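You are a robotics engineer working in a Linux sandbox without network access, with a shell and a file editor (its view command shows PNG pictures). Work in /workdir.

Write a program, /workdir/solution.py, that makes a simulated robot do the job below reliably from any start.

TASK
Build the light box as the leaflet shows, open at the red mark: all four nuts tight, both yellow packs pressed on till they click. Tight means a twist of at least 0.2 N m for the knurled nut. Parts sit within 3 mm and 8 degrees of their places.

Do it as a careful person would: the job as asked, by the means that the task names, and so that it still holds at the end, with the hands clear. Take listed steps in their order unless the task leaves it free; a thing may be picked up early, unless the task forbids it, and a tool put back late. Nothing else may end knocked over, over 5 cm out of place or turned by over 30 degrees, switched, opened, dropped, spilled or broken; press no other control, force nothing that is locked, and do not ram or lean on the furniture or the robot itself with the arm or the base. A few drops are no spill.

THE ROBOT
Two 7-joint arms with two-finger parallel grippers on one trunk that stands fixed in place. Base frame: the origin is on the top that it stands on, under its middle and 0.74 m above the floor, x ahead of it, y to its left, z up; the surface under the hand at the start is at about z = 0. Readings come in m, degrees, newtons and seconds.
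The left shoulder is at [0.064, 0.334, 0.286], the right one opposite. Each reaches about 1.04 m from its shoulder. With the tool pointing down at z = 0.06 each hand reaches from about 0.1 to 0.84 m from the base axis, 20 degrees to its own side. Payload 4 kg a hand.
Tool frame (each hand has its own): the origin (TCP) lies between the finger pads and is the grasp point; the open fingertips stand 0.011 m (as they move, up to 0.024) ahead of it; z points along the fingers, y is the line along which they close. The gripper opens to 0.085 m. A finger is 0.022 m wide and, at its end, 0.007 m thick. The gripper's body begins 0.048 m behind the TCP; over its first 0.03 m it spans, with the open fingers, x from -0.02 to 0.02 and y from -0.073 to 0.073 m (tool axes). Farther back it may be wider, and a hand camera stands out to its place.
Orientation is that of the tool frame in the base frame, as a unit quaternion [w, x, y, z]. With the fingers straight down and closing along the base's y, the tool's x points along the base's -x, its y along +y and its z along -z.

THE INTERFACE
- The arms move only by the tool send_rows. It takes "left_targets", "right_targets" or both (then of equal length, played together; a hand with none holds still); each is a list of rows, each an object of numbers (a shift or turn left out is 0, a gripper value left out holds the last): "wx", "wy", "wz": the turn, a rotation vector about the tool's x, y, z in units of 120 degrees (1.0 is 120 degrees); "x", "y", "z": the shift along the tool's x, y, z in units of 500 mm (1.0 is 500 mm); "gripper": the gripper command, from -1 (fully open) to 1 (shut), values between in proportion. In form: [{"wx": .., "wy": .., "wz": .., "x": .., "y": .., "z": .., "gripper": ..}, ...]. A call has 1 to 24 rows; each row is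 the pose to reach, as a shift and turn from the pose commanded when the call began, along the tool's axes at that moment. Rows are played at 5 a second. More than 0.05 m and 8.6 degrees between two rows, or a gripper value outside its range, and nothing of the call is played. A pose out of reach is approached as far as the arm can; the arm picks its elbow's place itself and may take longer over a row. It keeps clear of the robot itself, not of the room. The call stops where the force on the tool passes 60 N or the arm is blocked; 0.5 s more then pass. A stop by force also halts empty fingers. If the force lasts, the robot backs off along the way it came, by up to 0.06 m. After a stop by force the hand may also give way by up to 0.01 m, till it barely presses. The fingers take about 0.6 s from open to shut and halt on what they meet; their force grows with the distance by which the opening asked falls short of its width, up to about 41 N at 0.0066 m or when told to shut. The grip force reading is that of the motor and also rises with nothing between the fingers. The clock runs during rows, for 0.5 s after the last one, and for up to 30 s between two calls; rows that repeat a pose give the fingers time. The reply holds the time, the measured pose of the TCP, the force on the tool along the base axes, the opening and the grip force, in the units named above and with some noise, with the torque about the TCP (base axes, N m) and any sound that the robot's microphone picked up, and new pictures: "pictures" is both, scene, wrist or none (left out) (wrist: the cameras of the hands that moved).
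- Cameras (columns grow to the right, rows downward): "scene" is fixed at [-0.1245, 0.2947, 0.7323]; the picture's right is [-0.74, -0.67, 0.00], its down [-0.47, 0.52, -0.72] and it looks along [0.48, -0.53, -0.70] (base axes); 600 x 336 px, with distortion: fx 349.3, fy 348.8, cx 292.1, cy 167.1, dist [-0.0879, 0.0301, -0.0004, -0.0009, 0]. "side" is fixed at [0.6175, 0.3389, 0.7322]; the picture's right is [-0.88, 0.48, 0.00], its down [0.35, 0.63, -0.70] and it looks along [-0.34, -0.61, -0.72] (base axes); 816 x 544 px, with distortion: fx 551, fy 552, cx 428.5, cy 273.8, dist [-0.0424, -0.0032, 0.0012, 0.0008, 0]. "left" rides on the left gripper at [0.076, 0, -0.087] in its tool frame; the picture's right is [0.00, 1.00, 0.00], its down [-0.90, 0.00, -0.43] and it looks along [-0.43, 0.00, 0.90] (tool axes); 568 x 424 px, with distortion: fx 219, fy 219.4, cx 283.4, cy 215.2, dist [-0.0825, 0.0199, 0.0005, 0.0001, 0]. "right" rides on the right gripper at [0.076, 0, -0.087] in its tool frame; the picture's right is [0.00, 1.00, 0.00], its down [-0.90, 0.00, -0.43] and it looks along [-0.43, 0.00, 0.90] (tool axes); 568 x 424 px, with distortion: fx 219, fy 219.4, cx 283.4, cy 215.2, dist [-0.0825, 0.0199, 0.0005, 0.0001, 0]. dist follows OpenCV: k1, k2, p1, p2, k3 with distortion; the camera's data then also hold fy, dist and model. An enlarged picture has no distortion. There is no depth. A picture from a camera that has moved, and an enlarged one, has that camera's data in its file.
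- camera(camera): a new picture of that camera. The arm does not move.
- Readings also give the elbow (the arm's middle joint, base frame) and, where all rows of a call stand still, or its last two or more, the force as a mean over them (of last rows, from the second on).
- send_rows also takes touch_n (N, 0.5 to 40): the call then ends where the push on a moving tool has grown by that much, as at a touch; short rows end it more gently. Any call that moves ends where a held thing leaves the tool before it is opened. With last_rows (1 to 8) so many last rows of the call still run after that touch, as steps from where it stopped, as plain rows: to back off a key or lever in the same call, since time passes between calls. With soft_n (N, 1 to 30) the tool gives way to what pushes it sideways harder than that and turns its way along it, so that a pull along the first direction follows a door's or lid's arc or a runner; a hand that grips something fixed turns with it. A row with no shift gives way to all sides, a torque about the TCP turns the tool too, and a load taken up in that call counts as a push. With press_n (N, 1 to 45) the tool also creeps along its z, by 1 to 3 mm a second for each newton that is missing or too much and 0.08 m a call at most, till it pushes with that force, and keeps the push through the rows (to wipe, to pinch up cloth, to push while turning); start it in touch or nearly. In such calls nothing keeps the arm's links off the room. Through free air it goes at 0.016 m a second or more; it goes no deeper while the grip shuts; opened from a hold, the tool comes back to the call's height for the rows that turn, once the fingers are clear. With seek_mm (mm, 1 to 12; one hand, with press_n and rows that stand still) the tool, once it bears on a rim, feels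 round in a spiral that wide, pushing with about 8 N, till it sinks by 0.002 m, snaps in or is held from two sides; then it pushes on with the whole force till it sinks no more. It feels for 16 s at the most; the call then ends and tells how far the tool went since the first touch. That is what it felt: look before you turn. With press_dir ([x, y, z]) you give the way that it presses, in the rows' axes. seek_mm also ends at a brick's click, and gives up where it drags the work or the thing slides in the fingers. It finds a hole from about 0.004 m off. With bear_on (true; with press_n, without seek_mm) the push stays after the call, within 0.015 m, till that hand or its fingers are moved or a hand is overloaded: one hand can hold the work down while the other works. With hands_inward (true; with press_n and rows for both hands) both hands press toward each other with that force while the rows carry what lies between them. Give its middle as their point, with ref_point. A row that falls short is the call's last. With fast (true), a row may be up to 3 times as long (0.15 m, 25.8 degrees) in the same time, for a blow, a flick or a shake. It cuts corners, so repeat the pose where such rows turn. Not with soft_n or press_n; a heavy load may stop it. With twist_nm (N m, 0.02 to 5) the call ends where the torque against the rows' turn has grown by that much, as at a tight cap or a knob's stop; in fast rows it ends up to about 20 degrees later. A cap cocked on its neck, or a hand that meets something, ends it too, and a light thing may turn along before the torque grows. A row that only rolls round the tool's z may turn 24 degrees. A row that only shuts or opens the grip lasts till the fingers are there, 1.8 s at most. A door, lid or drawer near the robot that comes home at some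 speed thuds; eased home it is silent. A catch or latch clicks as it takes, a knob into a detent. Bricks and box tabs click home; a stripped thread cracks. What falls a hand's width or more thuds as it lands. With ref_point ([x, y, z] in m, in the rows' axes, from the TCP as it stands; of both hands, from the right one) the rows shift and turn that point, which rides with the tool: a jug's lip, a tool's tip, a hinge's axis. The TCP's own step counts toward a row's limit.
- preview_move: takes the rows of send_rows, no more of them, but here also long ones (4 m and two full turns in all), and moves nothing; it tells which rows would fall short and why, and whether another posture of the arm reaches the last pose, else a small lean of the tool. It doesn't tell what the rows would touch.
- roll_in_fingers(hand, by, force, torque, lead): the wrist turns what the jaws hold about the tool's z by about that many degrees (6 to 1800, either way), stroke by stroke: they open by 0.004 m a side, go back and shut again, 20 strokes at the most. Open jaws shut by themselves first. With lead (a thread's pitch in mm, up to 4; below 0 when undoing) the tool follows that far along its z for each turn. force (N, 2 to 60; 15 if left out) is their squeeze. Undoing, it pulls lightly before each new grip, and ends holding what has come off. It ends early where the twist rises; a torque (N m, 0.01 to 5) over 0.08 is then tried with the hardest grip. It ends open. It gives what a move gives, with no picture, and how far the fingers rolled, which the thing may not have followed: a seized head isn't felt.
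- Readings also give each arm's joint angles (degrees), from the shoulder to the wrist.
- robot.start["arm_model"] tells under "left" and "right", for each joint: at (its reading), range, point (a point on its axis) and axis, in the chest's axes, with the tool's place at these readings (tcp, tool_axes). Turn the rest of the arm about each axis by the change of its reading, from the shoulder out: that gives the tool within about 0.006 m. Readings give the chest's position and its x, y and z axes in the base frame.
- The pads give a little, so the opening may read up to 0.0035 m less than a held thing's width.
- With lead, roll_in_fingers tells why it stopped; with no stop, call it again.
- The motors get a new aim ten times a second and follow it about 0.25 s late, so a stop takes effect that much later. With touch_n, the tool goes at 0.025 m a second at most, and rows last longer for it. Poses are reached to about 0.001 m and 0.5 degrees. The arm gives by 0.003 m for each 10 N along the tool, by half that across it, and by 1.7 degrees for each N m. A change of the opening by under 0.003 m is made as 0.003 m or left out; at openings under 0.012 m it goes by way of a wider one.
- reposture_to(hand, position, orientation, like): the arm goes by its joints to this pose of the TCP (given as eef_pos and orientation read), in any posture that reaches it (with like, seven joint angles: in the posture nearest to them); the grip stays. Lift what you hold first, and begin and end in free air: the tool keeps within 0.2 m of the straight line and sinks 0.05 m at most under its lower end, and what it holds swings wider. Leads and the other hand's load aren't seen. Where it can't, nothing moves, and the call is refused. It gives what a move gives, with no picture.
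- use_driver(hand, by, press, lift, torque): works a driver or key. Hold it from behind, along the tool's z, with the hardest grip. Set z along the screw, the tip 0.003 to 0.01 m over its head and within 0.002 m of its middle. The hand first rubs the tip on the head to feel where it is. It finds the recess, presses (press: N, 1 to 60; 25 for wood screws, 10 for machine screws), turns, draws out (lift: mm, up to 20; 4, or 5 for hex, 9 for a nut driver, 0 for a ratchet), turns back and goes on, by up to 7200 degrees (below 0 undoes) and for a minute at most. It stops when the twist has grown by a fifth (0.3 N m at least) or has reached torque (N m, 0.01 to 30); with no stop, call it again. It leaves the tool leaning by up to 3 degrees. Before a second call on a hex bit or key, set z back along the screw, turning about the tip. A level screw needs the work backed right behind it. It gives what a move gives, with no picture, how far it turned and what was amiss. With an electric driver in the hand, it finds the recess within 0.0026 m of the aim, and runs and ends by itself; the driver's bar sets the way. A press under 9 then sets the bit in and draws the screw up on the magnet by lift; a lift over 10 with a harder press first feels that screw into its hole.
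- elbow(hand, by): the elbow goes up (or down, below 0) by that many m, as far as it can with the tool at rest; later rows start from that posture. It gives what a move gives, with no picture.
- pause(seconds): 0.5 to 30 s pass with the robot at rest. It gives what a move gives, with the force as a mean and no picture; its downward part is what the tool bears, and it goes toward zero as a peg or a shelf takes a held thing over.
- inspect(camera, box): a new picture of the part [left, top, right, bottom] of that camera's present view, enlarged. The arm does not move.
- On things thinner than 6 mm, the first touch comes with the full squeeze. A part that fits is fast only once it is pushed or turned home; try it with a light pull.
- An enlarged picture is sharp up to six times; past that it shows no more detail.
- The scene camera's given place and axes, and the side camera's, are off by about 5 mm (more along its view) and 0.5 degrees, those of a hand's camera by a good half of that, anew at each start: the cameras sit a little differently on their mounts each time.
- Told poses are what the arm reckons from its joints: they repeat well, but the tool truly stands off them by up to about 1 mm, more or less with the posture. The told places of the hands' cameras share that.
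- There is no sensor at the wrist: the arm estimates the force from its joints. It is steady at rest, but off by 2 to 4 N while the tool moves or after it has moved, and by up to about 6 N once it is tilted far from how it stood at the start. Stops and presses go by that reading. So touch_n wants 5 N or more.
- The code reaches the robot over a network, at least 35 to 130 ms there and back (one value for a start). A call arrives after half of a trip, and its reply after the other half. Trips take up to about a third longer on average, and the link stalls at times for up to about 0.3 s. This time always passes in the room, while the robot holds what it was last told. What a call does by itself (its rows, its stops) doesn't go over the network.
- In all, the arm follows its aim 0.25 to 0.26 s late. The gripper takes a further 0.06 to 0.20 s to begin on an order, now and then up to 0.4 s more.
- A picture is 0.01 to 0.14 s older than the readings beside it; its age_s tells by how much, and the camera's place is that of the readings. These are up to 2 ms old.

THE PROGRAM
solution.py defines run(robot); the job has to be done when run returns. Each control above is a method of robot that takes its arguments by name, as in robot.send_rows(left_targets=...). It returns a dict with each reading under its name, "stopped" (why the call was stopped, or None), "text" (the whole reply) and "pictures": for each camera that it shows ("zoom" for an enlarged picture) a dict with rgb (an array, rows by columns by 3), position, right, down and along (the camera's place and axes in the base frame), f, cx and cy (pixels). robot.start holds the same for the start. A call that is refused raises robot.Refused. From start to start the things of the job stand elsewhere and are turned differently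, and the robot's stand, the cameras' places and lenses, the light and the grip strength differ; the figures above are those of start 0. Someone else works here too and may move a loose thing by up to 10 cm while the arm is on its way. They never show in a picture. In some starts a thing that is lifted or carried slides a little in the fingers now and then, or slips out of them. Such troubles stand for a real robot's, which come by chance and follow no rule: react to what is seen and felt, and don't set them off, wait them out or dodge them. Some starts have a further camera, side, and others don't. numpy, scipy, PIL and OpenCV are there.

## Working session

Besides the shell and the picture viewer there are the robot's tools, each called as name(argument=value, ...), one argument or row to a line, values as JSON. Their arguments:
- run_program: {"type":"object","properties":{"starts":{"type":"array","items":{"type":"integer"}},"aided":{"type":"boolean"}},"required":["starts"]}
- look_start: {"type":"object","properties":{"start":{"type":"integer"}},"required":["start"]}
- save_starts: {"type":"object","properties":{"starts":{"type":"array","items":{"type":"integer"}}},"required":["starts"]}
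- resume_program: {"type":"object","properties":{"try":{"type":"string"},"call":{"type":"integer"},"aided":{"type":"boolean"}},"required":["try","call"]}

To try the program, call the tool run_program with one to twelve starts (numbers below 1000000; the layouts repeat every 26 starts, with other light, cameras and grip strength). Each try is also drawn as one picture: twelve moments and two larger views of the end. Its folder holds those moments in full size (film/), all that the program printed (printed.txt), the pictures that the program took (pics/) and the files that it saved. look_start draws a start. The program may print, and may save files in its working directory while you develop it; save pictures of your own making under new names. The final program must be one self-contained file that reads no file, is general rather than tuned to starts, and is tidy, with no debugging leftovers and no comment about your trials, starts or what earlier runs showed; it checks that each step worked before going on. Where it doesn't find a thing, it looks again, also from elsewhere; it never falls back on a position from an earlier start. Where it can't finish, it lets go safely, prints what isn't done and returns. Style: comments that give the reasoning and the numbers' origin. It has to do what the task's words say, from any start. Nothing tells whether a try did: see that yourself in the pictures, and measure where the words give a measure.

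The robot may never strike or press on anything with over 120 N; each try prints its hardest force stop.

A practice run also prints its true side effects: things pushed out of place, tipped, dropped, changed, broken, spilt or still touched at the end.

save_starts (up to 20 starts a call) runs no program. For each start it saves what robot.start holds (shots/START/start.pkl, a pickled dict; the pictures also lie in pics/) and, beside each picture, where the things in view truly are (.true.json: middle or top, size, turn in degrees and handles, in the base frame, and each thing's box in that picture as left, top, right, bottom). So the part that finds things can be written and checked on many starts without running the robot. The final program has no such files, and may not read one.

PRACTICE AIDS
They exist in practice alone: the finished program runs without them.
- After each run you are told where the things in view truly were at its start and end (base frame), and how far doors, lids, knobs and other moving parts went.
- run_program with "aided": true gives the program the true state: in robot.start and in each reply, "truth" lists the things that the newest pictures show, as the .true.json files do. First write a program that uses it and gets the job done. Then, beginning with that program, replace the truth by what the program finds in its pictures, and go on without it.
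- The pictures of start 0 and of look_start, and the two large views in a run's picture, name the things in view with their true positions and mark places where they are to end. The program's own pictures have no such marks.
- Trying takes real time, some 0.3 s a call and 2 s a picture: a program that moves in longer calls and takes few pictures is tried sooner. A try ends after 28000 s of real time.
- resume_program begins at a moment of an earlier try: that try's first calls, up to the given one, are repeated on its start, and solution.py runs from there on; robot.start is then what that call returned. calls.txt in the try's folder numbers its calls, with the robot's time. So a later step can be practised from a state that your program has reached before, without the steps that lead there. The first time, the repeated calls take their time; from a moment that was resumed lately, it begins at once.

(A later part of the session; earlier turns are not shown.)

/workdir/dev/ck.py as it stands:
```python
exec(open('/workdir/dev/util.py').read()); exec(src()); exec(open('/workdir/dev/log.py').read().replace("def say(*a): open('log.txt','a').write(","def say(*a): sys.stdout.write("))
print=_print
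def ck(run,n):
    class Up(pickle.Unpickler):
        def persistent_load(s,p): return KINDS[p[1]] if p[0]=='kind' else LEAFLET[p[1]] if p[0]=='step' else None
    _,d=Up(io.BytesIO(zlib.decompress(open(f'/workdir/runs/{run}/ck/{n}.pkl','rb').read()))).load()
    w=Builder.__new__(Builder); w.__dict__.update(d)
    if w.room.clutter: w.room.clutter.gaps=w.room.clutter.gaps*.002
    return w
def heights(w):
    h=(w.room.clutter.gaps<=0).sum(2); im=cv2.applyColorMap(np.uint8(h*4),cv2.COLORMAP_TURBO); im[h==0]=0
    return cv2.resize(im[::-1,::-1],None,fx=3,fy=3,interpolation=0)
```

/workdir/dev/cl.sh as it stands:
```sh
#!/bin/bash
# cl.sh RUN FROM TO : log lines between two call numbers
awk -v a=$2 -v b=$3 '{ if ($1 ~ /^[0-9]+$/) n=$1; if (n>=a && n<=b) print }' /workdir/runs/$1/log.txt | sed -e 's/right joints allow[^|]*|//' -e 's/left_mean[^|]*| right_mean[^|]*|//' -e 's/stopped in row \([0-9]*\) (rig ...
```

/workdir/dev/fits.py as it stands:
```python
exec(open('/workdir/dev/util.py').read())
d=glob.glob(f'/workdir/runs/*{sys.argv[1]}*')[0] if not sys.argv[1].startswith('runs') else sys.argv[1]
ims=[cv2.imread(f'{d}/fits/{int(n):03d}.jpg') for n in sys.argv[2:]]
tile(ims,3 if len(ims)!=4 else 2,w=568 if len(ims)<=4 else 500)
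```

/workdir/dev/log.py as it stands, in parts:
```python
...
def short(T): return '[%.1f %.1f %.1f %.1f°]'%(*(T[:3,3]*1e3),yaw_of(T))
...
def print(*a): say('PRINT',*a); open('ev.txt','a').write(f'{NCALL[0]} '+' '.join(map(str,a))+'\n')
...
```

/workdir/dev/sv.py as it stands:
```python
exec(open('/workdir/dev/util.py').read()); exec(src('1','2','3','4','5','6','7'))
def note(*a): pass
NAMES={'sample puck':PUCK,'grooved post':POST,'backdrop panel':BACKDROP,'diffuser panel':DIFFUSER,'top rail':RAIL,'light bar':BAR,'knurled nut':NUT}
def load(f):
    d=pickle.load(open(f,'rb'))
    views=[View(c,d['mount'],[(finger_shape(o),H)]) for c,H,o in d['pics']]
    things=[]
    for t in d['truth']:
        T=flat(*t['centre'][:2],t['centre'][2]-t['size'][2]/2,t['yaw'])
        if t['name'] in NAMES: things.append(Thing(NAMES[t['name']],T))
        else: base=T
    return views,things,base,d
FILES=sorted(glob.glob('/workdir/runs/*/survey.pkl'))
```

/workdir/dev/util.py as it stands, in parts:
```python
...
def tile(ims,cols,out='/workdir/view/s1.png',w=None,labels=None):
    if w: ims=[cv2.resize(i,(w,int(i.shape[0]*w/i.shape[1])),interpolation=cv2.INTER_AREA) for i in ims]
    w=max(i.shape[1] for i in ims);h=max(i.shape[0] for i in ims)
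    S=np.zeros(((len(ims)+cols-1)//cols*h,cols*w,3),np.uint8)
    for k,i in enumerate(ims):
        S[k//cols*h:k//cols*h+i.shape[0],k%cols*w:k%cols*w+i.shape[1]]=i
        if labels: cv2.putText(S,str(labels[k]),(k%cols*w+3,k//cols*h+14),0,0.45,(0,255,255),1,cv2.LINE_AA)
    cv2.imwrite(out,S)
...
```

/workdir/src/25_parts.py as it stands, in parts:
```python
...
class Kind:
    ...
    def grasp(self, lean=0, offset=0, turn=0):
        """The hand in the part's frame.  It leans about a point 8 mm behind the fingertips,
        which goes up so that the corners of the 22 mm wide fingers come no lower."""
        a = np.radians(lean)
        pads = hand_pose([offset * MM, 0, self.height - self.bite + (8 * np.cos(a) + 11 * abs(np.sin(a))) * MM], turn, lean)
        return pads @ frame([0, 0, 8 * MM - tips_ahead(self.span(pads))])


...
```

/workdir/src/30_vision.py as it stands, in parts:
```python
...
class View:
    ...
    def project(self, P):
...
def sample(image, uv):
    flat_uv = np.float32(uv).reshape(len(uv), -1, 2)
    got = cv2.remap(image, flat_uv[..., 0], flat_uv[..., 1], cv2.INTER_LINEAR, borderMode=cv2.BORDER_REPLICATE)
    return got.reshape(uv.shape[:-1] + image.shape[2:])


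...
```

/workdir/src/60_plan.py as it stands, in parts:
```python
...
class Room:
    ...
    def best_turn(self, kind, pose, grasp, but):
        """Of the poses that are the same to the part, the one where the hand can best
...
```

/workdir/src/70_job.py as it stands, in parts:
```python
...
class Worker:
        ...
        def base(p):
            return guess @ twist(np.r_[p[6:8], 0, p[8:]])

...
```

```bash
cd /workdir
for s in 0 2 3 5 9 10 12 13; do echo "== $s"; cat runs/023_start$s/ev.txt; grep -h '!!\|leant\|REFUSED' runs/023_start$s/log.txt | cut -c1-200 | head -3; done
```

```text
== 0
541 pack: the arm found no free way
== 2
255 rail: the part slipped out of the jaws
570 pack: the hand can't get at the pack
== 3
386 light bar: the light bar doesn't go into its place
438 light bar: the light bar doesn't go into its place
491 light bar: the light bar doesn't go into its place
543 light bar: the light bar doesn't go into its place
== 5
73 post: the part slipped out of the jaws
372 nut: the nut isn't where it was
482 nut: the part slipped out of the jaws
== 9
64 post: the part slipped out of the jaws
369 light bar: the part slipped out of the jaws
569 pack: the arm found no free way
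569 pack: the arm found no free way
569 pack: the arm found no free way
569 pack: the arm found no free way
== 10
476 nut: the jaws didn't close on the nut
572 pack: the hand can't get at the pack
593 pack: the hand can't get at the pack
612 pack: the hand can't get at the pack
631 pack: the hand can't get at the pack
== 12
436 nut: the part slipped out of the jaws
== 13
325 light bar: the hand can't get at the light bar
344 light bar: the hand can't get at the light bar
363 light bar: the hand can't get at the light bar
382 light bar: the hand can't get at the light bar
```

```bash
cd /workdir && python - <<'E'
import re,glob,collections
d=collections.defaultdict(list)
for f in sorted(glob.glob('runs/023_*/log.txt')):
    for l in open(f):
        m=re.match(r'SPOT (\w+) (.*?) \[(\S+) +(\S+?) *\]',l)
        if m: d[m[2],m[1]].append((float(m[3]),float(m[4])))
for k in sorted(d):
    v=sorted(d[k],reverse=k[1]=='negative'); print(k,len(v),' '.join('%d/%d'%(a*100,b*100) for a,b in v[:9]))
E
grep -c "LOWER.*False" runs/023_*/log.txt | tr '\n' ' '; grep -h "LOWER.*False" runs/023_*/log.txt | cut -d' ' -f2 | sort | uniq -c
```

```text
('backdrop', 'build') 8 67/8 97/12 97/12 98/5 98/16 98/19 98/20 98/23
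('backdrop', 'negative') 8 30/0 30/0 24/0 17/0 16/0 13/0 13/0 7/0
('diffuser', 'build') 16 81/74 93/73 94/64 95/69 97/68 97/70 97/71 97/72 97/74
('diffuser', 'negative') 16 51/30 48/4 45/5 38/19 36/9 35/21 31/8 28/23 26/6
('light bar', 'build') 18 30/11 34/1 34/1 35/0 95/60 96/57 96/69 97/53 98/49
('light bar', 'negative') 20 44/0 43/8 43/7 39/33 39/0 36/1 35/10 34/0 33/9
('nut', 'build') 28 15/0 27/1 28/0 37/0 72/9 72/14 72/23 72/28 72/41
('nut', 'negative') 28 51/0 40/0 37/0 35/0 35/0 35/0 34/1 31/0 30/1
('pack', 'build') 12 47/11 50/1 52/1 68/3 71/46 79/8 79/39 86/42 97/39
('pack', 'negative') 13 85/9 74/8 70/7 70/2 68/4 65/18 64/5 55/2 53/2
('post', 'build') 33 21/0 83/71 85/55 87/46 87/47 87/68 88/38 89/35 89/81
('post', 'negative') 33 40/1 36/0 34/0 33/1 32/2 31/0 30/0 28/2 26/0
('puck', 'build') 8 71/45 72/74 78/73 85/72 88/82 88/83 95/91 97/48
('puck', 'negative') 8 73/0 68/0 68/0 67/0 65/0 55/0 53/0 44/0
('rail', 'build') 17 43/0 93/27 95/28 95/32 95/36 95/40 96/24 96/25 96/28
('rail', 'negative') 17 66/0 62/0 59/0 57/0 56/0 55/0 55/0 54/0 53/0
runs/023_start0/log.txt:0 runs/023_start10/log.txt:0 runs/023_start12/log.txt:0 runs/023_start13/log.txt:0 runs/023_start2/log.txt:0 runs/023_start3/log.txt:33 runs/023_start5/log.txt:0 runs/023_start9/log.txt:0       1 backdrop
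     32 light
```

```bash
cd /workdir && n=$(grep -n "STEP 5" runs/023_start3/log.txt | head -1 | cut -d: -f1); sed -n "$n,+48p" runs/023_start3/log.txt | sed -e 's/stopped in row \([0-9]*\) (right hand): the force on the tool changed.*; the/TOUCH \1/' | cut -c1-150
```

```text
CHECKPOINT 162 STEP 5 backdrop
163 send 1 grip -0.18 t 321.9 p 355.6 -306.8 218.9 F [0.3, 0.9, -1.2] w 50.3 0.1  
164 repo 0  t 323.9 p 355.7 -216.4 218.5 F [0.6, -0.6, -1.9] w 50.3 0.1  
  FIT 44 spot pic 165 q 0.30 n 102 (-2.0 1.1 -0.1 0.0 0.0 0.9)
SPOT negative backdrop [0.3 0. ]
TAKE backdrop [483.4 13.2 4.9 77.0°] lean -0 at (20.0 0.0 104.0)
166 send 1 grip 0.36 t 325.2 p 356.2 -216.0 218.8 F [-0.9, -0.7, -2.4] w 27.2 0.1  
167 repo 0  t 327.9 p 458.6 39.7 218.9 F [0.2, 0.2, -1.7] w 27.2 0.0  
  FIT 45 measure pic 168 q 0.91 n 86 (9.1 -7.1 0.1 -4.5 0.0 0.4)
169 send 3  t 329.1 p 497.0 40.4 218.5 F [-0.2, 0.2, -1.1] w 27.2 0.0  
170 send 3 touch_n=12 t 331.8 p 496.8 40.2 167.2 F [0.0, 1.1, -0.7] w 27.2 0.0  
  FIT 46 measure pic 171 q 0.82 n 155 (3.5 4.7 -0.0 2.5 0.0 -0.1)
172 send 3 touch_n=8 t 333.5 p 492.2 44.3 140.9 F [-0.2, 0.2, -0.6] w 27.2 0.0  
173 send 9 touch_n=8 t 335.9 p 492.6 45.0 108.6 F [0.0, 0.6, -0.6] w 27.2 0.0  
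174 send 1 grip 1.00 t 337.0 p 491.8 45.1 108.3 F [-1.9, 1.1, -1.1] w 2.7 31.6  
175 send 4  t 338.4 p 492.8 44.7 138.7 F [-1.1, -0.3, -3.5] w 2.7 31.8  
176 send 11  t 341.1 p 492.6 44.7 299.0 F [0.9, -0.4, -3.6] w 2.7 31.7  
177 repo 0  t 344.1 p 355.1 -196.1 299.2 F [0.7, 0.8, -1.7] w 2.7 32.0  
  FIT 47 gauge pic 178 q 0.78 n 110 (1.0 0.2 -0.0 0.0 0.0 0.0)
  FIT 48 gauge pic 178 q 0.75 n 126 (2.5 0.4 -6.4 0.0 -1.8 0.0)
  GAUGE (2.9 0.2 -0.3 -0.0 -0.9 -0.3) TRUE-EST (0.1 -13.7 -0.1) tilt 0
  FIT 49 sight pic 179 q 0.94 n 212 (0.3 1.4 0.0 0.0 0.0 0.1)
  FIT 50 sight pic 180 q 0.88 n 98 (-1.0 -0.8 0.0 0.0 0.0 -0.2)
181 send 1  t 345.2 p 355.1 -198.3 298.6 F [1.3, 0.2, -1.1] w 2.7 32.0  
182 send 3 touch_n=12 t 347.8 p 355.5 -197.0 251.6 F [-1.4, 2.9, 6.0] w 2.7 31.7  
183 send 3 touch_n=8 t 349.0 p 356.7 -197.8 231.8 F [2.4, 0.7, -1.1] w 3.2 32.1  
184 send 10 touch_n=5 t 351.6 p 355.9 -198.0 222.5 F [3.3, 0.2, -1.9] w 3.2 31.8  
185 send 24 touch_n=8 t 353.3 p 356.7 -197.7 213.9 F [3.0, 1.3, -2.2] w 3.2 31.8 TOUCH 6  
186 send 24 touch_n=12 t 354.9 p 356.7 -195.4 208.1 F [2.3, -0.8, -1.6] w 3.2 31.6 TOUCH 5  
187 send 24 touch_n=16 t 358.9 p 357.7 -189.7 166.0 F [-0.2, -0.5, -2.7] w 3.2 31.6 TOUCH 17 
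188 send 14  t 362.3 p 357.3 -189.7 235.9 F [0.7, 0.7, -3.2] w 3.2 32.0  
LOWER backdrop False (2.0 8.1 118.2)
189 send 5  t 363.9 p 357.5 -189.7 300.2 F [-0.9, 0.0, -1.7] w 3.2 31.9  
190 send 1  t 364.6 p 354.4 -197.0 299.7 F [0.4, 0.5, -1.5] w 3.2 31.6  
  FIT 51 gauge pic 191 q 0.66 n 110 (-1.1 -0.2 0.0 0.0 0.0 0.0)
  FIT 52 gauge pic 191 q 0.68 n 156 (8.2 -0.1 -0.8 0.0 -5.2 -0.0)
  GAUGE (1.7 -0.0 -0.3 0.0 -1.3 -0.2) TRUE-EST (0.4 -21.3 30.1) tilt 38
  FIT 53 sight pic 192 q 0.95 n 217 (0.1 -0.3 0.0 0.0 0.0 -0.0)
  FIT 54 sight pic 193 q 0.81 n 107 (-1.1 -0.7 0.0 0.0 0.0 0.4)
194 send 1  t 365.7 p 355.3 -196.1 299.2 F [-0.7, 1.0, -1.4] w 3.2 31.4  
195 send 3 touch_n=12 t 368.3 p 355.4 -196.0 247.7 F [1.1, -0.6, -1.1] w 3.2 31.4  
196 send 2 touch_n=8 t 369.5 p 355.7 -195.7 232.2 F [0.7, 1.4, -2.0] w 3.2 31.8  
197 send 10 touch_n=5 t 372.1 p 355.4 -195.9 222.6 F [-0.1, 0.3, -1.6] w 3.2 31.9  
198 send 24 touch_n=8 t 375.6 p 356.2 -195.8 186.1 F [1.2, -0.2, -3.0] w 2.7 31.9 TOUCH 15 
199 send 24 touch_n=12 t 379.6 p 356.9 -193.1 145.3 F [1.0, 0.4, -3.0] w 3.2 32.1 TOUCH 17 
LOWER backdrop True (1.7 2.9 27.7)
200 send 1 grip 0.36 t 380.8 p 356.9 -193.1 145.3 F [-0.3, 0.8, -1.0] w 26.9 0.3  
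201 send 5  t 382.3 p 357.1 -193.5 219.4 F [-0.9, 0.0, -2.8] w 26.9 0.1  
  FIT 55 spot pic 202 q 0.67 n 102 (-2.2 -2.0 2.8 0.0 0.0 1.1)
```

```bash
cd /workdir && python dev/fits.py runs/023_start3 45 46 47 49 51 55
```

```text
(no output)
```

View /workdir/view/s1.png

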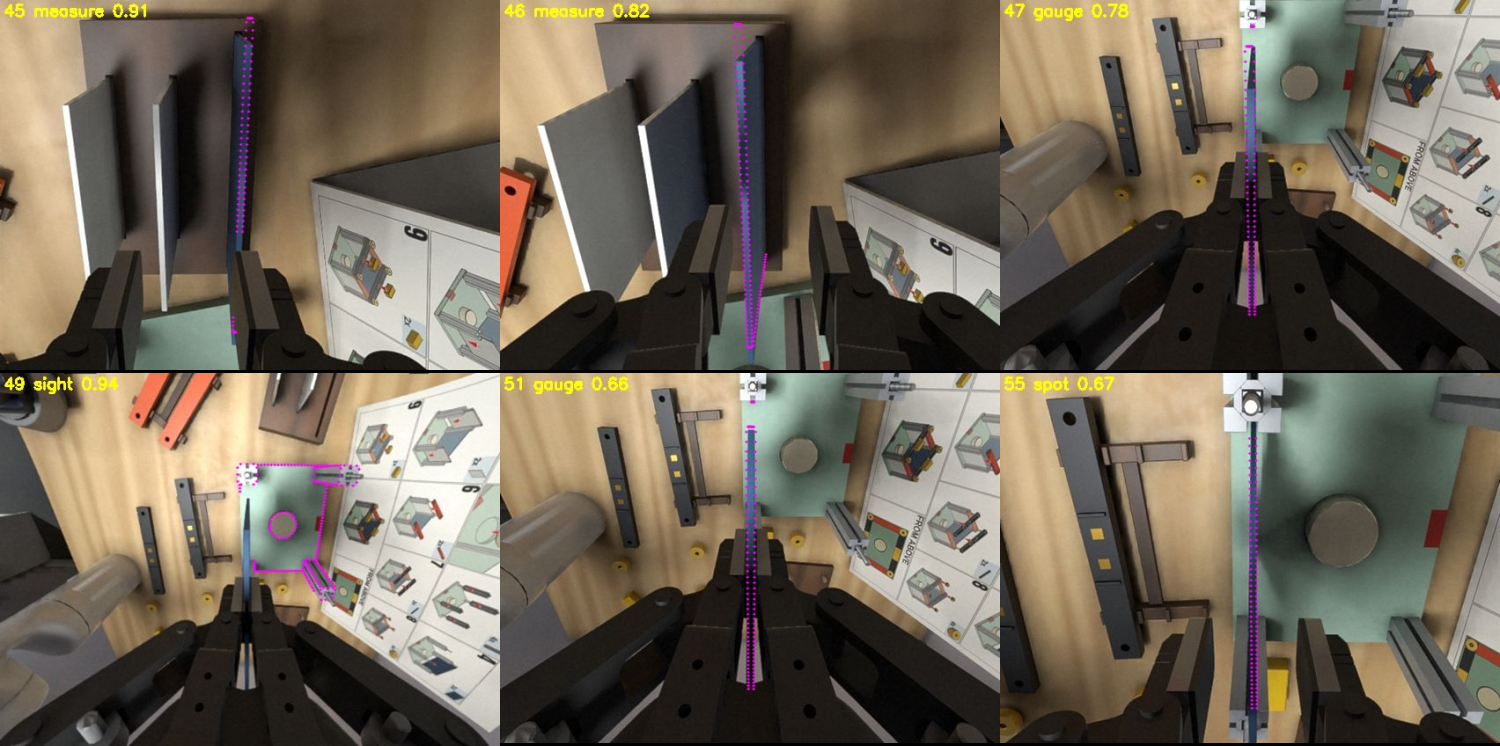

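```bash
cd /workdir && python - <<'E'
import re,glob
import numpy as np
for f in sorted(glob.glob('runs/023_*/log.txt')):
    L=open(f).read().split('\n'); take=''
    for i,l in enumerate(L):
        if l.startswith('TAKE'): take=l[5:14]+l[l.index('lean'):l.index(' at')]
        if 'GAUGE' in l:
            v=[np.array(x.split(),float) for x in re.findall(r'\((.*?)\)',l)]
            if np.abs(v[0][:3]).max()>2 or np.abs(v[0][3:]).max()>1 or len(v)>1 and np.abs(v[1]).max()>2.4: print(f[9:16],take,l, [x.split()[5:7] for x in L[i-2:i]])
        if 'slipped' in l or "didn't close" in l or "isn't where" in l:
            print(f[9:16],take,l); print('\n'.join('      '+x[:110] for x in L[i-2:i]))
        if l.startswith('LOWER') and 'True' in l and not 'nut' in l and not 'pack' in l and abs(float(l.split()[-1][:-1]))>2: print(f[9:16],take,l)
E
```

```text
start10 nut [251.lean 18 PRINT nut: the jaws didn't close on the nut
      475 send 1 grip 1.00 t 1399.6 p 253.5 -317.6 28.7 F [-0.4, 2.2, 0.1] w 0.0 37.7  
      476 send 1 grip 0.11 t 1400.8 p 253.5 -317.6 28.7 F [-0.4, 1.8, 0.2] w 38.0 0.0  
start12 post [406lean -0   GAUGE (-0.3 -0.2 -2.9 0.0 -0.2 -0.0) TRUE-EST (0.5 -0.2 0.6) tilt 0 [['q', '0.60'], ['q', '0.89']]
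start12 post [471lean -18   GAUGE (0.2 -0.2 -22.4 -0.1 -0.2 -0.1) TRUE-EST (1.0 0.1 0.8) tilt 0 [['q', '0.39'], ['q', '0.86']]
start12 post [408lean -0   GAUGE (-0.8 -0.3 -4.1 -0.1 0.0 -0.0) TRUE-EST (0.0 1.1 0.5) tilt 0 [['q', '0.58'], ['q', '0.90']]
start12 light barlean 36   GAUGE (-0.6 0.0 0.8 0.0 -0.2 -0.1) TRUE-EST (0.2 2.7 1.1) tilt 0 [['q', '0.78'], ['q', '0.94']]
start12 nut [237.lean 6 PRINT nut: the part slipped out of the jaws
      435 send 4  t 1129.7 p 237.2 -519.9 58.2 F [-0.6, 0.2, -2.9] w 25.5 42.7  
      436 send 11  t 1131.9 p 236.5 -519.3 188.7 F [-1.1, -0.5, -1.1] w 0.0 34.3 stopped in row 9 (right hand): the 
start13 diffuser lean -12   GAUGE (1.3 0.2 -0.0 -0.0 0.0 0.3) TRUE-EST (-0.8 0.1 -3.1) tilt 0 [['q', '0.81'], ['q', '0.88']]
start13 diffuser lean -12 LOWER diffuser True (0.7 0.2 2.7)
start2/ rail [258lean -0 PRINT rail: the part slipped out of the jaws
      254 send 4  t 479.8 p 258.4 6.0 66.4 F [0.6, 0.1, -1.2] w 24.0 47.8  
      255 send 11  t 481.0 p 257.4 6.0 115.2 F [-0.2, 0.6, -0.4] w 0.0 38.7 stopped in row 4 (right hand): the held 
start2/ rail [258lean -6   GAUGE (0.3 0.2 -3.8 0.0 -0.7 -0.3) TRUE-EST (-0.0 -0.1 -0.9) tilt 0 [['q', '0.50'], ['q', '0.86']]
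start2/ light barlean 18   GAUGE (0.2 0.3 -1.3 0.0 -2.0 -0.1) TRUE-EST (-0.8 -0.5 2.0) tilt 2 [['q', '0.72'], ['q', '0.97']]
start3/ backdrop lean -0   GAUGE (2.9 0.2 -0.3 -0.0 -0.9 -0.3) TRUE-EST (0.1 -13.7 -0.1) tilt 0 [['q', '0.78'], ['q', '0.75']]
start3/ backdrop lean -0   GAUGE (1.7 -0.0 -0.3 0.0 -1.3 -0.2) TRUE-EST (0.4 -21.3 30.1) tilt 38 [['q', '0.66'], ['q', '0.68']]
start3/ backdrop lean -0 LOWER backdrop True (1.7 2.9 27.7)
start3/ diffuser lean -0 LOWER diffuser True (-0.2 -0.0 6.5)
start3/ rail [217lean -0 LOWER rail True (0.9 -0.1 6.5)
start3/ light barlean 18 LOWER light bar True (-0.1 0.3 2.6)
start3/ light barlean 42   GAUGE (-0.7 -0.0 -1.4 -0.0 -1.1 -0.2) TRUE-EST (0.0 0.4 2.3) tilt 0 [['q', '0.86'], ['q', '0.79']]
start3/ light barlean 42   GAUGE (-3.8 0.2 -7.1 -0.0 -2.9 -0.3) TRUE-EST (0.3 -0.4 2.0) tilt 2 [['q', '0.29'], ['q', '0.78']]
start3/ light barlean 42   GAUGE (-3.4 -0.1 -7.5 -0.0 -3.0 -0.3) TRUE-EST (-0.4 0.3 2.5) tilt 0 [['q', '0.88'], ['q', '0.78']]
start5/ post [476lean -0   GAUGE (-0.6 -0.5 -5.9 -0.0 -0.3 -0.0) TRUE-EST (0.1 2.0 0.7) tilt 0 [['q', '0.52'], ['q', '0.94']]
start5/ post [476lean -0 PRINT post: the part slipped out of the jaws
      72 send 10 touch_n=5 t 159.8 p 359.0 70.2 264.6 F [-0.4, 0.3, -2.6] w 23.9 40.3  head pan, tilt: [-5.2, 61.4]
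      73 send 24 touch_n=8 t 163.7 p 359.1 70.3 213.9 F [-1.0, -0.2, -1.6] w 0.0 32.4 stopped in row 18 (right hand)
start5/ post [412lean -0 LOWER post True (0.2 0.1 2.3)
start5/ post [412lean 12 LOWER post True (-0.5 0.3 18.1)
start5/ backdrop lean 6   GAUGE (4.1 0.1 -1.4 0.1 -2.6 0.3) TRUE-EST (-0.1 0.9 -2.5) tilt 3 [['q', '0.74'], ['q', '0.81']]
start5/ backdrop lean 6 LOWER backdrop True (0.9 0.2 2.1)
start5/ diffuser lean -6   GAUGE (0.3 0.2 -0.2 -0.0 -0.0 0.3) TRUE-EST (0.2 1.0 -2.8) tilt 0 [['q', '0.83'], ['q', '0.74']]
start5/ diffuser lean -6 LOWER diffuser True (0.3 0.4 3.0)
start5/ nut [295.lean -0 PRINT nut: the nut isn't where it was
      371 send 8 touch_n=12 t 680.4 p 295.0 -207.7 69.5 F [-0.5, 0.3, -2.9] w 38.1 0.1  head pan, tilt: [-5.2, 61.4]
        FIT 102 measure pic 372 q 0.21 n 112 (2.8 0.1 0.0 0.0 0.0 0.0)
start5/ nut [195.lean 24 PRINT nut: the part slipped out of the jaws
      481 send 4  t 1208.3 p 198.9 -251.9 59.4 F [-3.2, -1.4, -3.1] w 26.4 41.1  head pan, tilt: [-5.2, 61.4]
      482 send 12  t 1210.3 p 199.1 -251.7 163.0 F [-1.1, -1.1, -1.9] w 0.0 28.9 stopped in row 8 (right hand): the 
start9/ post [476lean -0 PRINT post: the part slipped out of the jaws
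      63 send 4  t 148.5 p 476.1 -254.1 148.9 F [0.3, 1.9, -1.9] w 21.8 1.6  
      64 send 11  t 149.1 p 475.4 -253.6 152.1 F [0.4, 3.2, -1.2] w 0.0 31.6 stopped in row 1 (right hand): the held
start9/ backdrop lean 6   GAUGE (5.0 0.1 -5.1 0.1 -3.4 -0.1) TRUE-EST (0.2 -0.6 0.2) tilt 3 [['q', '0.83'], ['q', '0.96']]
start9/ light barlean -0 PRINT light bar: the part slipped out of the jaws
      368 send 1 grip 1.00 t 696.3 p 290.3 -27.8 38.1 F [0.5, 1.5, -0.8] w 24.1 41.5  
      369 send 4  t 697.6 p 289.8 -27.9 68.1 F [1.1, 1.2, -0.4] w 0.0 32.7 stopped in row 4 (right hand): the held t
```

```bash
cd /workdir && for s in 0 5 12; do grep -E "^(LOWER (nut|pack)|[0-9]+ roll)|snap" runs/023_start$s/log.txt | sed -e 's/by=720 lead=1.0 torque=0.35 force=25//' -e 's/the twist at the wrist rose to the torque asked for/TORQUE/' -e 's/fingers rolled//' | cut -c1-150 | tail -n 14; done; grep -h "snap" runs/023_*/log.txt | awk '{print $12}' | tr '\n' ' '
```

```text
421 roll 0  t 1106.2 p 356.0 -305.9 172.2 F [0.0, -2.6, -0.4] w 38.9 0.1  : 720.0 | strokes: 6 [0.41, 0.12, -0.11] 0.4
422 roll 0  t 1118.6 p 356.1 -305.8 171.9 F [-0.6, -1.1, -1.2] w 38.9 0.1 TORQUE : 2.0 | strokes: 2 [0.05, -0.04, -0.13] -11.7
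LOWER nut True (0.1 0.3 6.1)
457 roll 0  t 1221.8 p 485.9 -312.8 176.7 F [-1.6, -1.4, -2.4] w 40.0 0.0  : 720.0 | strokes: 5 [0.3, -0.05, -0.09] -148.6
458 roll 0  t 1281.7 p 486.0 -312.7 175.2 F [1.1, 0.3, 0.2] w 38.9 0.1  : 720.0 | strokes: 5 [0.02, 0.3, -0.21] -148.8
459 roll 0  t 1342.0 p 485.7 -312.6 173.3 F [-0.3, -1.4, -1.3] w 38.9 0.0  : 720.0 | strokes: 5 [0.24, 0.16, -0.04] -148.9
460 roll 0  t 1354.7 p 485.7 -312.7 173.1 F [-1.3, -0.4, -0.2] w 38.9 0.0 TORQUE : 11.0 | strokes: 2 [0.09, 0.0, -0.14] -168.8
LOWER nut True (-0.3 0.6 6.6)
497 roll 0  t 1477.9 p 496.5 -132.9 177.3 F [-0.7, -1.3, -0.6] w 40.0 0.1  : 720.0 | strokes: 5 [0.33, 0.01, -0.28] -155.1
498 roll 0  t 1537.9 p 496.2 -133.3 175.4 F [0.8, -0.1, 0.8] w 38.9 0.1  : 720.0 | strokes: 5 [0.05, 0.25, -0.16] -155.0
499 roll 0  t 1598.1 p 495.6 -133.1 173.5 F [0.3, -2.0, -0.1] w 38.9 0.1  : 720.0 | strokes: 5 [0.27, 0.24, -0.24] -155.3
500 roll 0  t 1619.9 p 495.9 -133.2 173.5 F [-0.4, -1.4, 0.4] w 38.9 0.1 TORQUE : 11.0 | strokes: 2 [0.35, 0.03, -0.23] -18.8
LOWER pack True (-0.2 0.1 1.6)
533 send 1  t 1674.7 p 487.5 -222.6 174.1 F [-9.9, -3.1, 28.6] w 50.0 41.4  heard: snap
LOWER nut True (-0.2 0.4 6.6)
533 roll 0  t 1330.2 p 492.9 -106.8 177.1 F [-1.4, -0.2, -1.3] w 40.3 0.0  head pan, tilt: [-5.2, 61.4] | : 720.0 | strokes: 5 [0.22, -0.18, 0.11] -15
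534 roll 0  t 1389.9 p 493.4 -106.4 175.8 F [-1.3, 0.3, -1.4] w 40.0 0.1  head pan, tilt: [-5.2, 61.4] | : 720.0 | strokes: 5 [0.09, -0.14, 0.01] -155
535 roll 0  t 1449.5 p 493.4 -106.4 172.8 F [-0.7, -0.3, -2.5] w 38.7 0.1  head pan, tilt: [-5.2, 61.4] | : 720.0 | strokes: 5 [0.18, -0.14, 0.1] -155
536 roll 0  t 1461.5 p 493.5 -106.5 172.6 F [-1.8, -1.2, -1.4] w 38.7 0.1 TORQUE head pan, tilt: [-5.2, 61.4] | : 1.0 | strokes: 2 [0.23, -0.25, 0.07]
LOWER nut True (0.2 0.5 6.4)
572 roll 0  t 1570.1 p 489.5 73.1 177.2 F [-1.7, 0.2, -1.8] w 40.0 0.0  head pan, tilt: [-5.2, 61.4] | : 720.0 | strokes: 5 [0.27, -0.2, 0.06] -163.9
573 roll 0  t 1629.8 p 489.2 72.7 175.1 F [-1.2, 0.2, -2.0] w 38.7 0.1  head pan, tilt: [-5.2, 61.4] | : 720.0 | strokes: 5 [0.18, -0.24, 0.12] -164.6
574 roll 0  t 1689.5 p 489.3 73.6 172.9 F [-1.8, -0.3, -2.2] w 38.7 0.0  head pan, tilt: [-5.2, 61.4] | : 720.0 | strokes: 5 [0.12, -0.23, 0.17] -165.
575 roll 0  t 1711.3 p 490.1 73.3 172.5 F [-1.1, 0.4, -0.2] w 38.7 0.2 TORQUE head pan, tilt: [-5.2, 61.4] | : 8.0 | strokes: 2 [-0.02, -0.14, -0.05] 
LOWER pack True (-0.2 0.1 1.7)
605 send 1  t 1758.6 p 491.6 -17.2 172.6 F [-8.7, -4.5, 22.0] w 49.9 40.9  head pan, tilt: [-5.2, 61.4] | heard: snap
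LOWER pack True (0.3 -0.5 2.1)
637 send 1  t 1805.0 p 365.3 -18.9 173.4 F [-4.5, -5.8, 20.2] w 49.9 40.9  head pan, tilt: [-5.2, 61.4] | heard: snap
LOWER nut True (0.3 0.3 7.2)
486 roll 0  t 1260.8 p 471.9 -402.4 178.8 F [-0.7, 1.2, -1.3] w 40.8 0.0  : 720.0 | strokes: 5 [-0.01, -0.09, -0.01] -147.5
487 roll 0  t 1320.6 p 471.9 -402.2 177.9 F [-0.8, -0.6, -2.1] w 40.5 0.0  : 720.0 | strokes: 5 [0.33, -0.15, -0.04] -147.8
488 roll 0  t 1380.3 p 472.4 -402.3 177.0 F [-2.3, -0.6, -1.2] w 40.1 0.1  : 720.0 | strokes: 5 [0.22, -0.24, -0.03] -147.7
489 roll 0  t 1402.5 p 472.5 -402.8 176.9 F [-0.3, -0.2, -2.4] w 38.8 0.1 TORQUE : 28.0 | strokes: 2 [0.17, -0.08, 0.08] -25.6
LOWER nut True (-0.2 -0.2 6.8)
527 roll 0  t 1509.2 p 473.2 -222.1 178.0 F [-2.5, -0.1, -2.4] w 38.8 0.0  : 720.0 | strokes: 5 [0.2, -0.26, 0.05] -149.7
528 roll 0  t 1569.6 p 473.0 -222.2 176.3 F [-1.9, -3.2, -2.0] w 38.8 0.2  : 720.0 | strokes: 5 [0.5, -0.3, 0.12] -149.5
529 roll 0  t 1629.6 p 472.5 -222.6 176.3 F [-1.9, -1.8, -1.8] w 38.8 0.0  : 720.0 | strokes: 5 [0.42, -0.08, 0.04] -149.3
530 roll 0  t 1653.8 p 472.7 -221.9 175.8 F [-0.1, -0.7, -1.3] w 39.1 0.2 TORQUE : 62.0 | strokes: 2 [0.15, 0.04, -0.01] -54.7
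LOWER pack True (0.1 -0.4 2.1)
558 send 1  t 1704.9 p 466.6 -311.2 174.5 F [-6.8, -6.6, 15.4] w 50.0 42.7  heard: snap
LOWER pack True (-0.0 -0.1 0.9)
588 send 1  t 1745.2 p 342.1 -311.8 171.2 F [-5.2, -1.7, 13.2] w 50.0 42.6  heard: snap
-3.1, -6.6, -6.6, -1.7, -1.9, -4.5, -5.8, 
```

```bash
cd /workdir && grep -h -E "^(FREE|TURN)" runs/01*_start9/log.txt | cut -c1-110 | head -20; grep -h TORQUE <(sed 's/the twist at the wrist rose to the torque asked for/TORQUE/' runs/023_*/log.txt) | sed -e 's/.*rolled: //' | awk '{printf "%s/%s ", $1,$4}'; echo; cat > /tmp/a.py <<'E'
exec(open('/workdir/dev/ck.py').read())
def last(run,k=-1): return sorted(int(f.split('/')[-1][:-4]) for f in glob.glob(f'/workdir/runs/{run}/ck/*'))[k]
for run,k in (('023_start9',-1),('023_start10',-1),('023_start13',-1),('023_start2',-2)):
    w=ck(run,last(run,k)); r=w.room; print(run,short(w.arm.aim),w.arm.holding,'wall %.3f'%r.wall,[t.kind.name+short(t.pose) for t in r.loose if t.kind is w.todo[0].kind])
    for t in r.loose:
        if t.kind is not w.todo[0].kind: continue
        goal=r.base@w.todo[0].place
        for grip in t.kind.grips[:3]:
            print('  ',grip,' '.join('%d:%.1f/%.1f'%(lean,r.best_turn(t.kind,t.pose,t.kind.grasp(lean,*grip),t)[0],r.best_turn(t.kind,goal,t.kind.grasp(lean,*grip),t)[0]) for lean in range(-42,43,12)))
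E
python /tmp/a.py; dev/cl.sh 023_start9 560 569 | tail -5;  dev/cl.sh 023_start0 536 541 | tail -7
```

```text
FREE [-109.0]
TURN 0 hand 0.1 [-109.0] [-0.05, 0.32, 0.18] []
TURN 1 hand 0.9 [-110.0] [-0.06, 0.27, 0.27] []
TURN 2 hand 2.0 [-110.0] [0.11, 0.42, -0.09] []
TURN 3 hand 3.0 [-110.0] [-0.15, 0.13, -0.26] []
TURN 4 hand 4.0 [-110.0] [-0.2, -0.03, 0.18] []
TURN 6 hand 6.0 [-110.0] [-0.37, 0.16, -0.2] []
TURN 8 hand 8.1 [-110.0] [-0.15, 0.1, 0.11] []
TURN 10 hand 10.1 [-110.0] [-0.65, 0.01, 0.1] []
TURN 13 hand 13.4 [-110.0] [-0.58, 0.17, 0.07] []
TURN 16 hand 16.3 [-110.0] [-0.59, 0.13, 0.22] []
TURN 20 hand 19.6 [-110.0] [-0.43, -0.09, 0.41] []
TURN 25 hand 24.4 [-113.0] [-0.05, 0.09, 0.16] []
TURN 30 hand 29.7 [-117.0] [-0.08, 0.09, 0.39] []
TURN 20 hand 20.6 [-114.0] [0.07, 0.3, -0.18] []
TURN 10 hand 10.2 [-104.0] [-0.34, 0.15, -0.28] []
FREE [-0.18, 0.22, -0.01]
11.0/2 2.0/2 11.0/2 11.0/2 10.0/2 21.0/2 46.0/2 2.0/2 17.0/2 116.0/4 28.0/2 62.0/2 21.0/2 11.0/2 2.0/2 2.0/2 11.0/2 27.0/2 1.0/2 8.0/2 2.0/2 2.0/2 42.0/3 21.0/2 
023_start9 [480.8 47.7 219.1 12.9°] None wall -0.436 ['pack[117.6 -251.9 0.0 121.9°]', 'pack[327.2 -246.4 0.0 120.6°]']
   (0, 0) -42:inf/20.2 -30:inf/20.2 -18:inf/20.2 -6:inf/20.1 6:inf/19.3 18:inf/19.2 30:inf/19.2 42:inf/19.2
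   (0, 90) -42:inf/2.3 -30:inf/1.9 -18:inf/14.8 -6:inf/45.0 6:inf/2.7 18:inf/2.3 30:inf/2.0 42:0.0/1.6
   (0, 0) -42:inf/20.2 -30:inf/20.2 -18:1.5/20.2 -6:1.1/20.1 6:0.5/19.3 18:0.3/19.2 30:5.1/19.2 42:4.5/19.2
   (0, 90) -42:inf/2.3 -30:inf/1.9 -18:inf/14.8 -6:inf/45.0 6:0.1/2.7 18:0.1/2.3 30:inf/2.0 42:inf/1.6
023_start10 [274.8 -300.7 350.0 0.0°] None wall -0.436 ['pack[216.6 -386.9 0.0 0.7°]']
   (0, 0) -42:inf/2.9 -30:inf/2.7 -18:inf/2.5 -6:inf/2.6 6:inf/2.5 18:inf/2.1 30:inf/1.9 42:inf/1.9
   (0, 90) -42:inf/2.4 -30:inf/2.1 -18:inf/1.9 -6:inf/1.9 6:inf/1.8 18:inf/1.5 30:inf/1.8 42:inf/1.5
023_start13 [227.7 -466.2 350.0 0.0°] None wall -0.640 ['light bar[164.2 -387.3 0.0 94.8°]']
   (0, 0) -42:inf/1.5 -30:inf/1.4 -18:inf/1.2 -6:inf/1.0 6:inf/0.7 18:inf/0.5 30:inf/0.4 42:inf/0.3
   (-20, 0) -42:inf/1.5 -30:inf/1.4 -18:inf/1.2 -6:inf/1.0 6:inf/0.8 18:inf/0.6 30:inf/0.4 42:inf/inf
   (20, 0) -42:inf/1.5 -30:inf/1.4 -18:inf/1.2 -6:inf/0.9 6:inf/0.7 18:inf/0.5 30:inf/0.4 42:inf/0.3
023_start2 [360.7 -233.7 219.0 -6.1°] None wall -0.634 ['pack[264.7 -608.9 0.0 110.2°]']
   (0, 0) -42:inf/44.9 -30:inf/61.0 -18:inf/60.8 -6:inf/60.6 6:inf/60.4 18:inf/60.6 30:inf/60.4 42:inf/44.0
   (0, 90) -42:inf/inf -30:inf/3.1 -18:inf/36.7 -6:inf/94.1 6:inf/17.3 18:inf/2.6 30:inf/2.0 42:inf/inf
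END top rail (-91.0 1.0 128.0) yaw -90 tilt 0 [0.124, 0.132] 
END light bar (-1.0 -64.0 140.0) yaw 0 tilt 0 [0.132, 0.148] 
END knurled nut (90.0 -65.0 152.0) yaw -32 tilt 0 [0.144, 0.16] 
END knurled nut (-90.0 66.0 152.0) yaw -6 tilt 0 [0.144, 0.16] 
END knurled nut (-90.0 -64.0 152.0) yaw -14 tilt 0 [0.144, 0.16] 
538 send 1 grip -0.18 t 1679.0 p 487.1 -222.5 221.3 F [-1.0, -0.7, -1.2] w 49.7 0.0  
539 repo 0  t 1687.2 p 362.0 -216.5 218.9 F [0.1, -1.2, 0.7] w 49.7 0.0  
  FIT 148 spot pic 540 q 0.85 n 32 (-0.7 0.8 -3.1 0.0 0.0 2.6)
SPOT negative pack [0.85 0.09] TRUE-EST (0.1 0.3 -14.0) tilt 0
TAKE pack [58.4 -471.0 0.0 -171.7°] lean 42 at (10.7 0.0 31.2)
541 send 1 grip 0.20 t 1688.4 p 362.1 -216.5 218.9 F [0.1, -1.1, 0.7] w 33.7 0.1  
PRINT pack: the arm found no free way
```

```bash
cd /workdir && cat > /tmp/a.py <<'E'
exec(open('/workdir/dev/sv.py').read())
from scipy.optimize import minimize
for f in FILES[:12:2]:
    views,things,base,d=load(f); vs=[views[0],views[3],views[6]]
    gr=[cv2.GaussianBlur(v.rgb.mean(2),(0,0),1.5) for v in vs]
    s,y=np.meshgrid(np.arange(.01,.12,.003),np.arange(-.12,.12,.003))
    def ncc(p):
        x0,th,yw=p; P=np.stack([x0+s*np.cos(th)+y*yw,base[1,3]+y,s*np.sin(th)],-1)
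        I=[sample(g,v.project(P)) for g,v in zip(gr,vs)]; I=[i-cv2.GaussianBlur(i,(0,0),5) for i in I]; I=[i/np.linalg.norm(i) for i in I]
        return -((I[0]*I[1]).sum()+(I[0]*I[2]).sum()+(I[1]*I[2]).sum())/3
    b=min(((ncc(p),p) for x in np.arange(.10,.17,.005) for th in np.radians(np.arange(45,86,4)) for yw in (-.1,-.05,0,.05,.1) for p in [(base[0,3]+x,th,yw)]))
    r=minimize(ncc,b[1],method='Nelder-Mead'); print(f[-18:-11],'ncc %.2f foot %.3f (base+%.3f) slope %.1f° yaw %.1f°'%(-r.fun,r.x[0],r.x[0]-base[0,3],np.degrees(r.x[1]),np.degrees(r.x[2])))
E
python /tmp/a.py; cat > /tmp/b.py <<'E'
exec(open('/workdir/dev/ck.py').read())
def last(run,k=-1): return sorted(int(f.split('/')[-1][:-4]) for f in glob.glob(f'/workdir/runs/{run}/ck/*'))[k]
tile([heights(ck(run,last(run,k))) for run,k in (('023_start9',0),('023_start9',-1),('023_start0',0),('023_start2',-1))],2)
E
python /tmp/b.py
```

```text
start26 ncc 0.49 foot 0.571 (base+0.145) slope 87.5° yaw 6.3°
start28 ncc 0.30 foot 0.532 (base+0.108) slope 61.2° yaw 0.0°
start30 ncc 0.38 foot 0.489 (base+0.131) slope 62.7° yaw 0.0°
start32 ncc 0.32 foot 0.541 (base+0.117) slope 56.5° yaw 6.2°
start34 ncc 0.32 foot 0.535 (base+0.100) slope 60.5° yaw -0.0°
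start36 ncc 0.33 foot 0.527 (base+0.101) slope 60.9° yaw 0.0°
```

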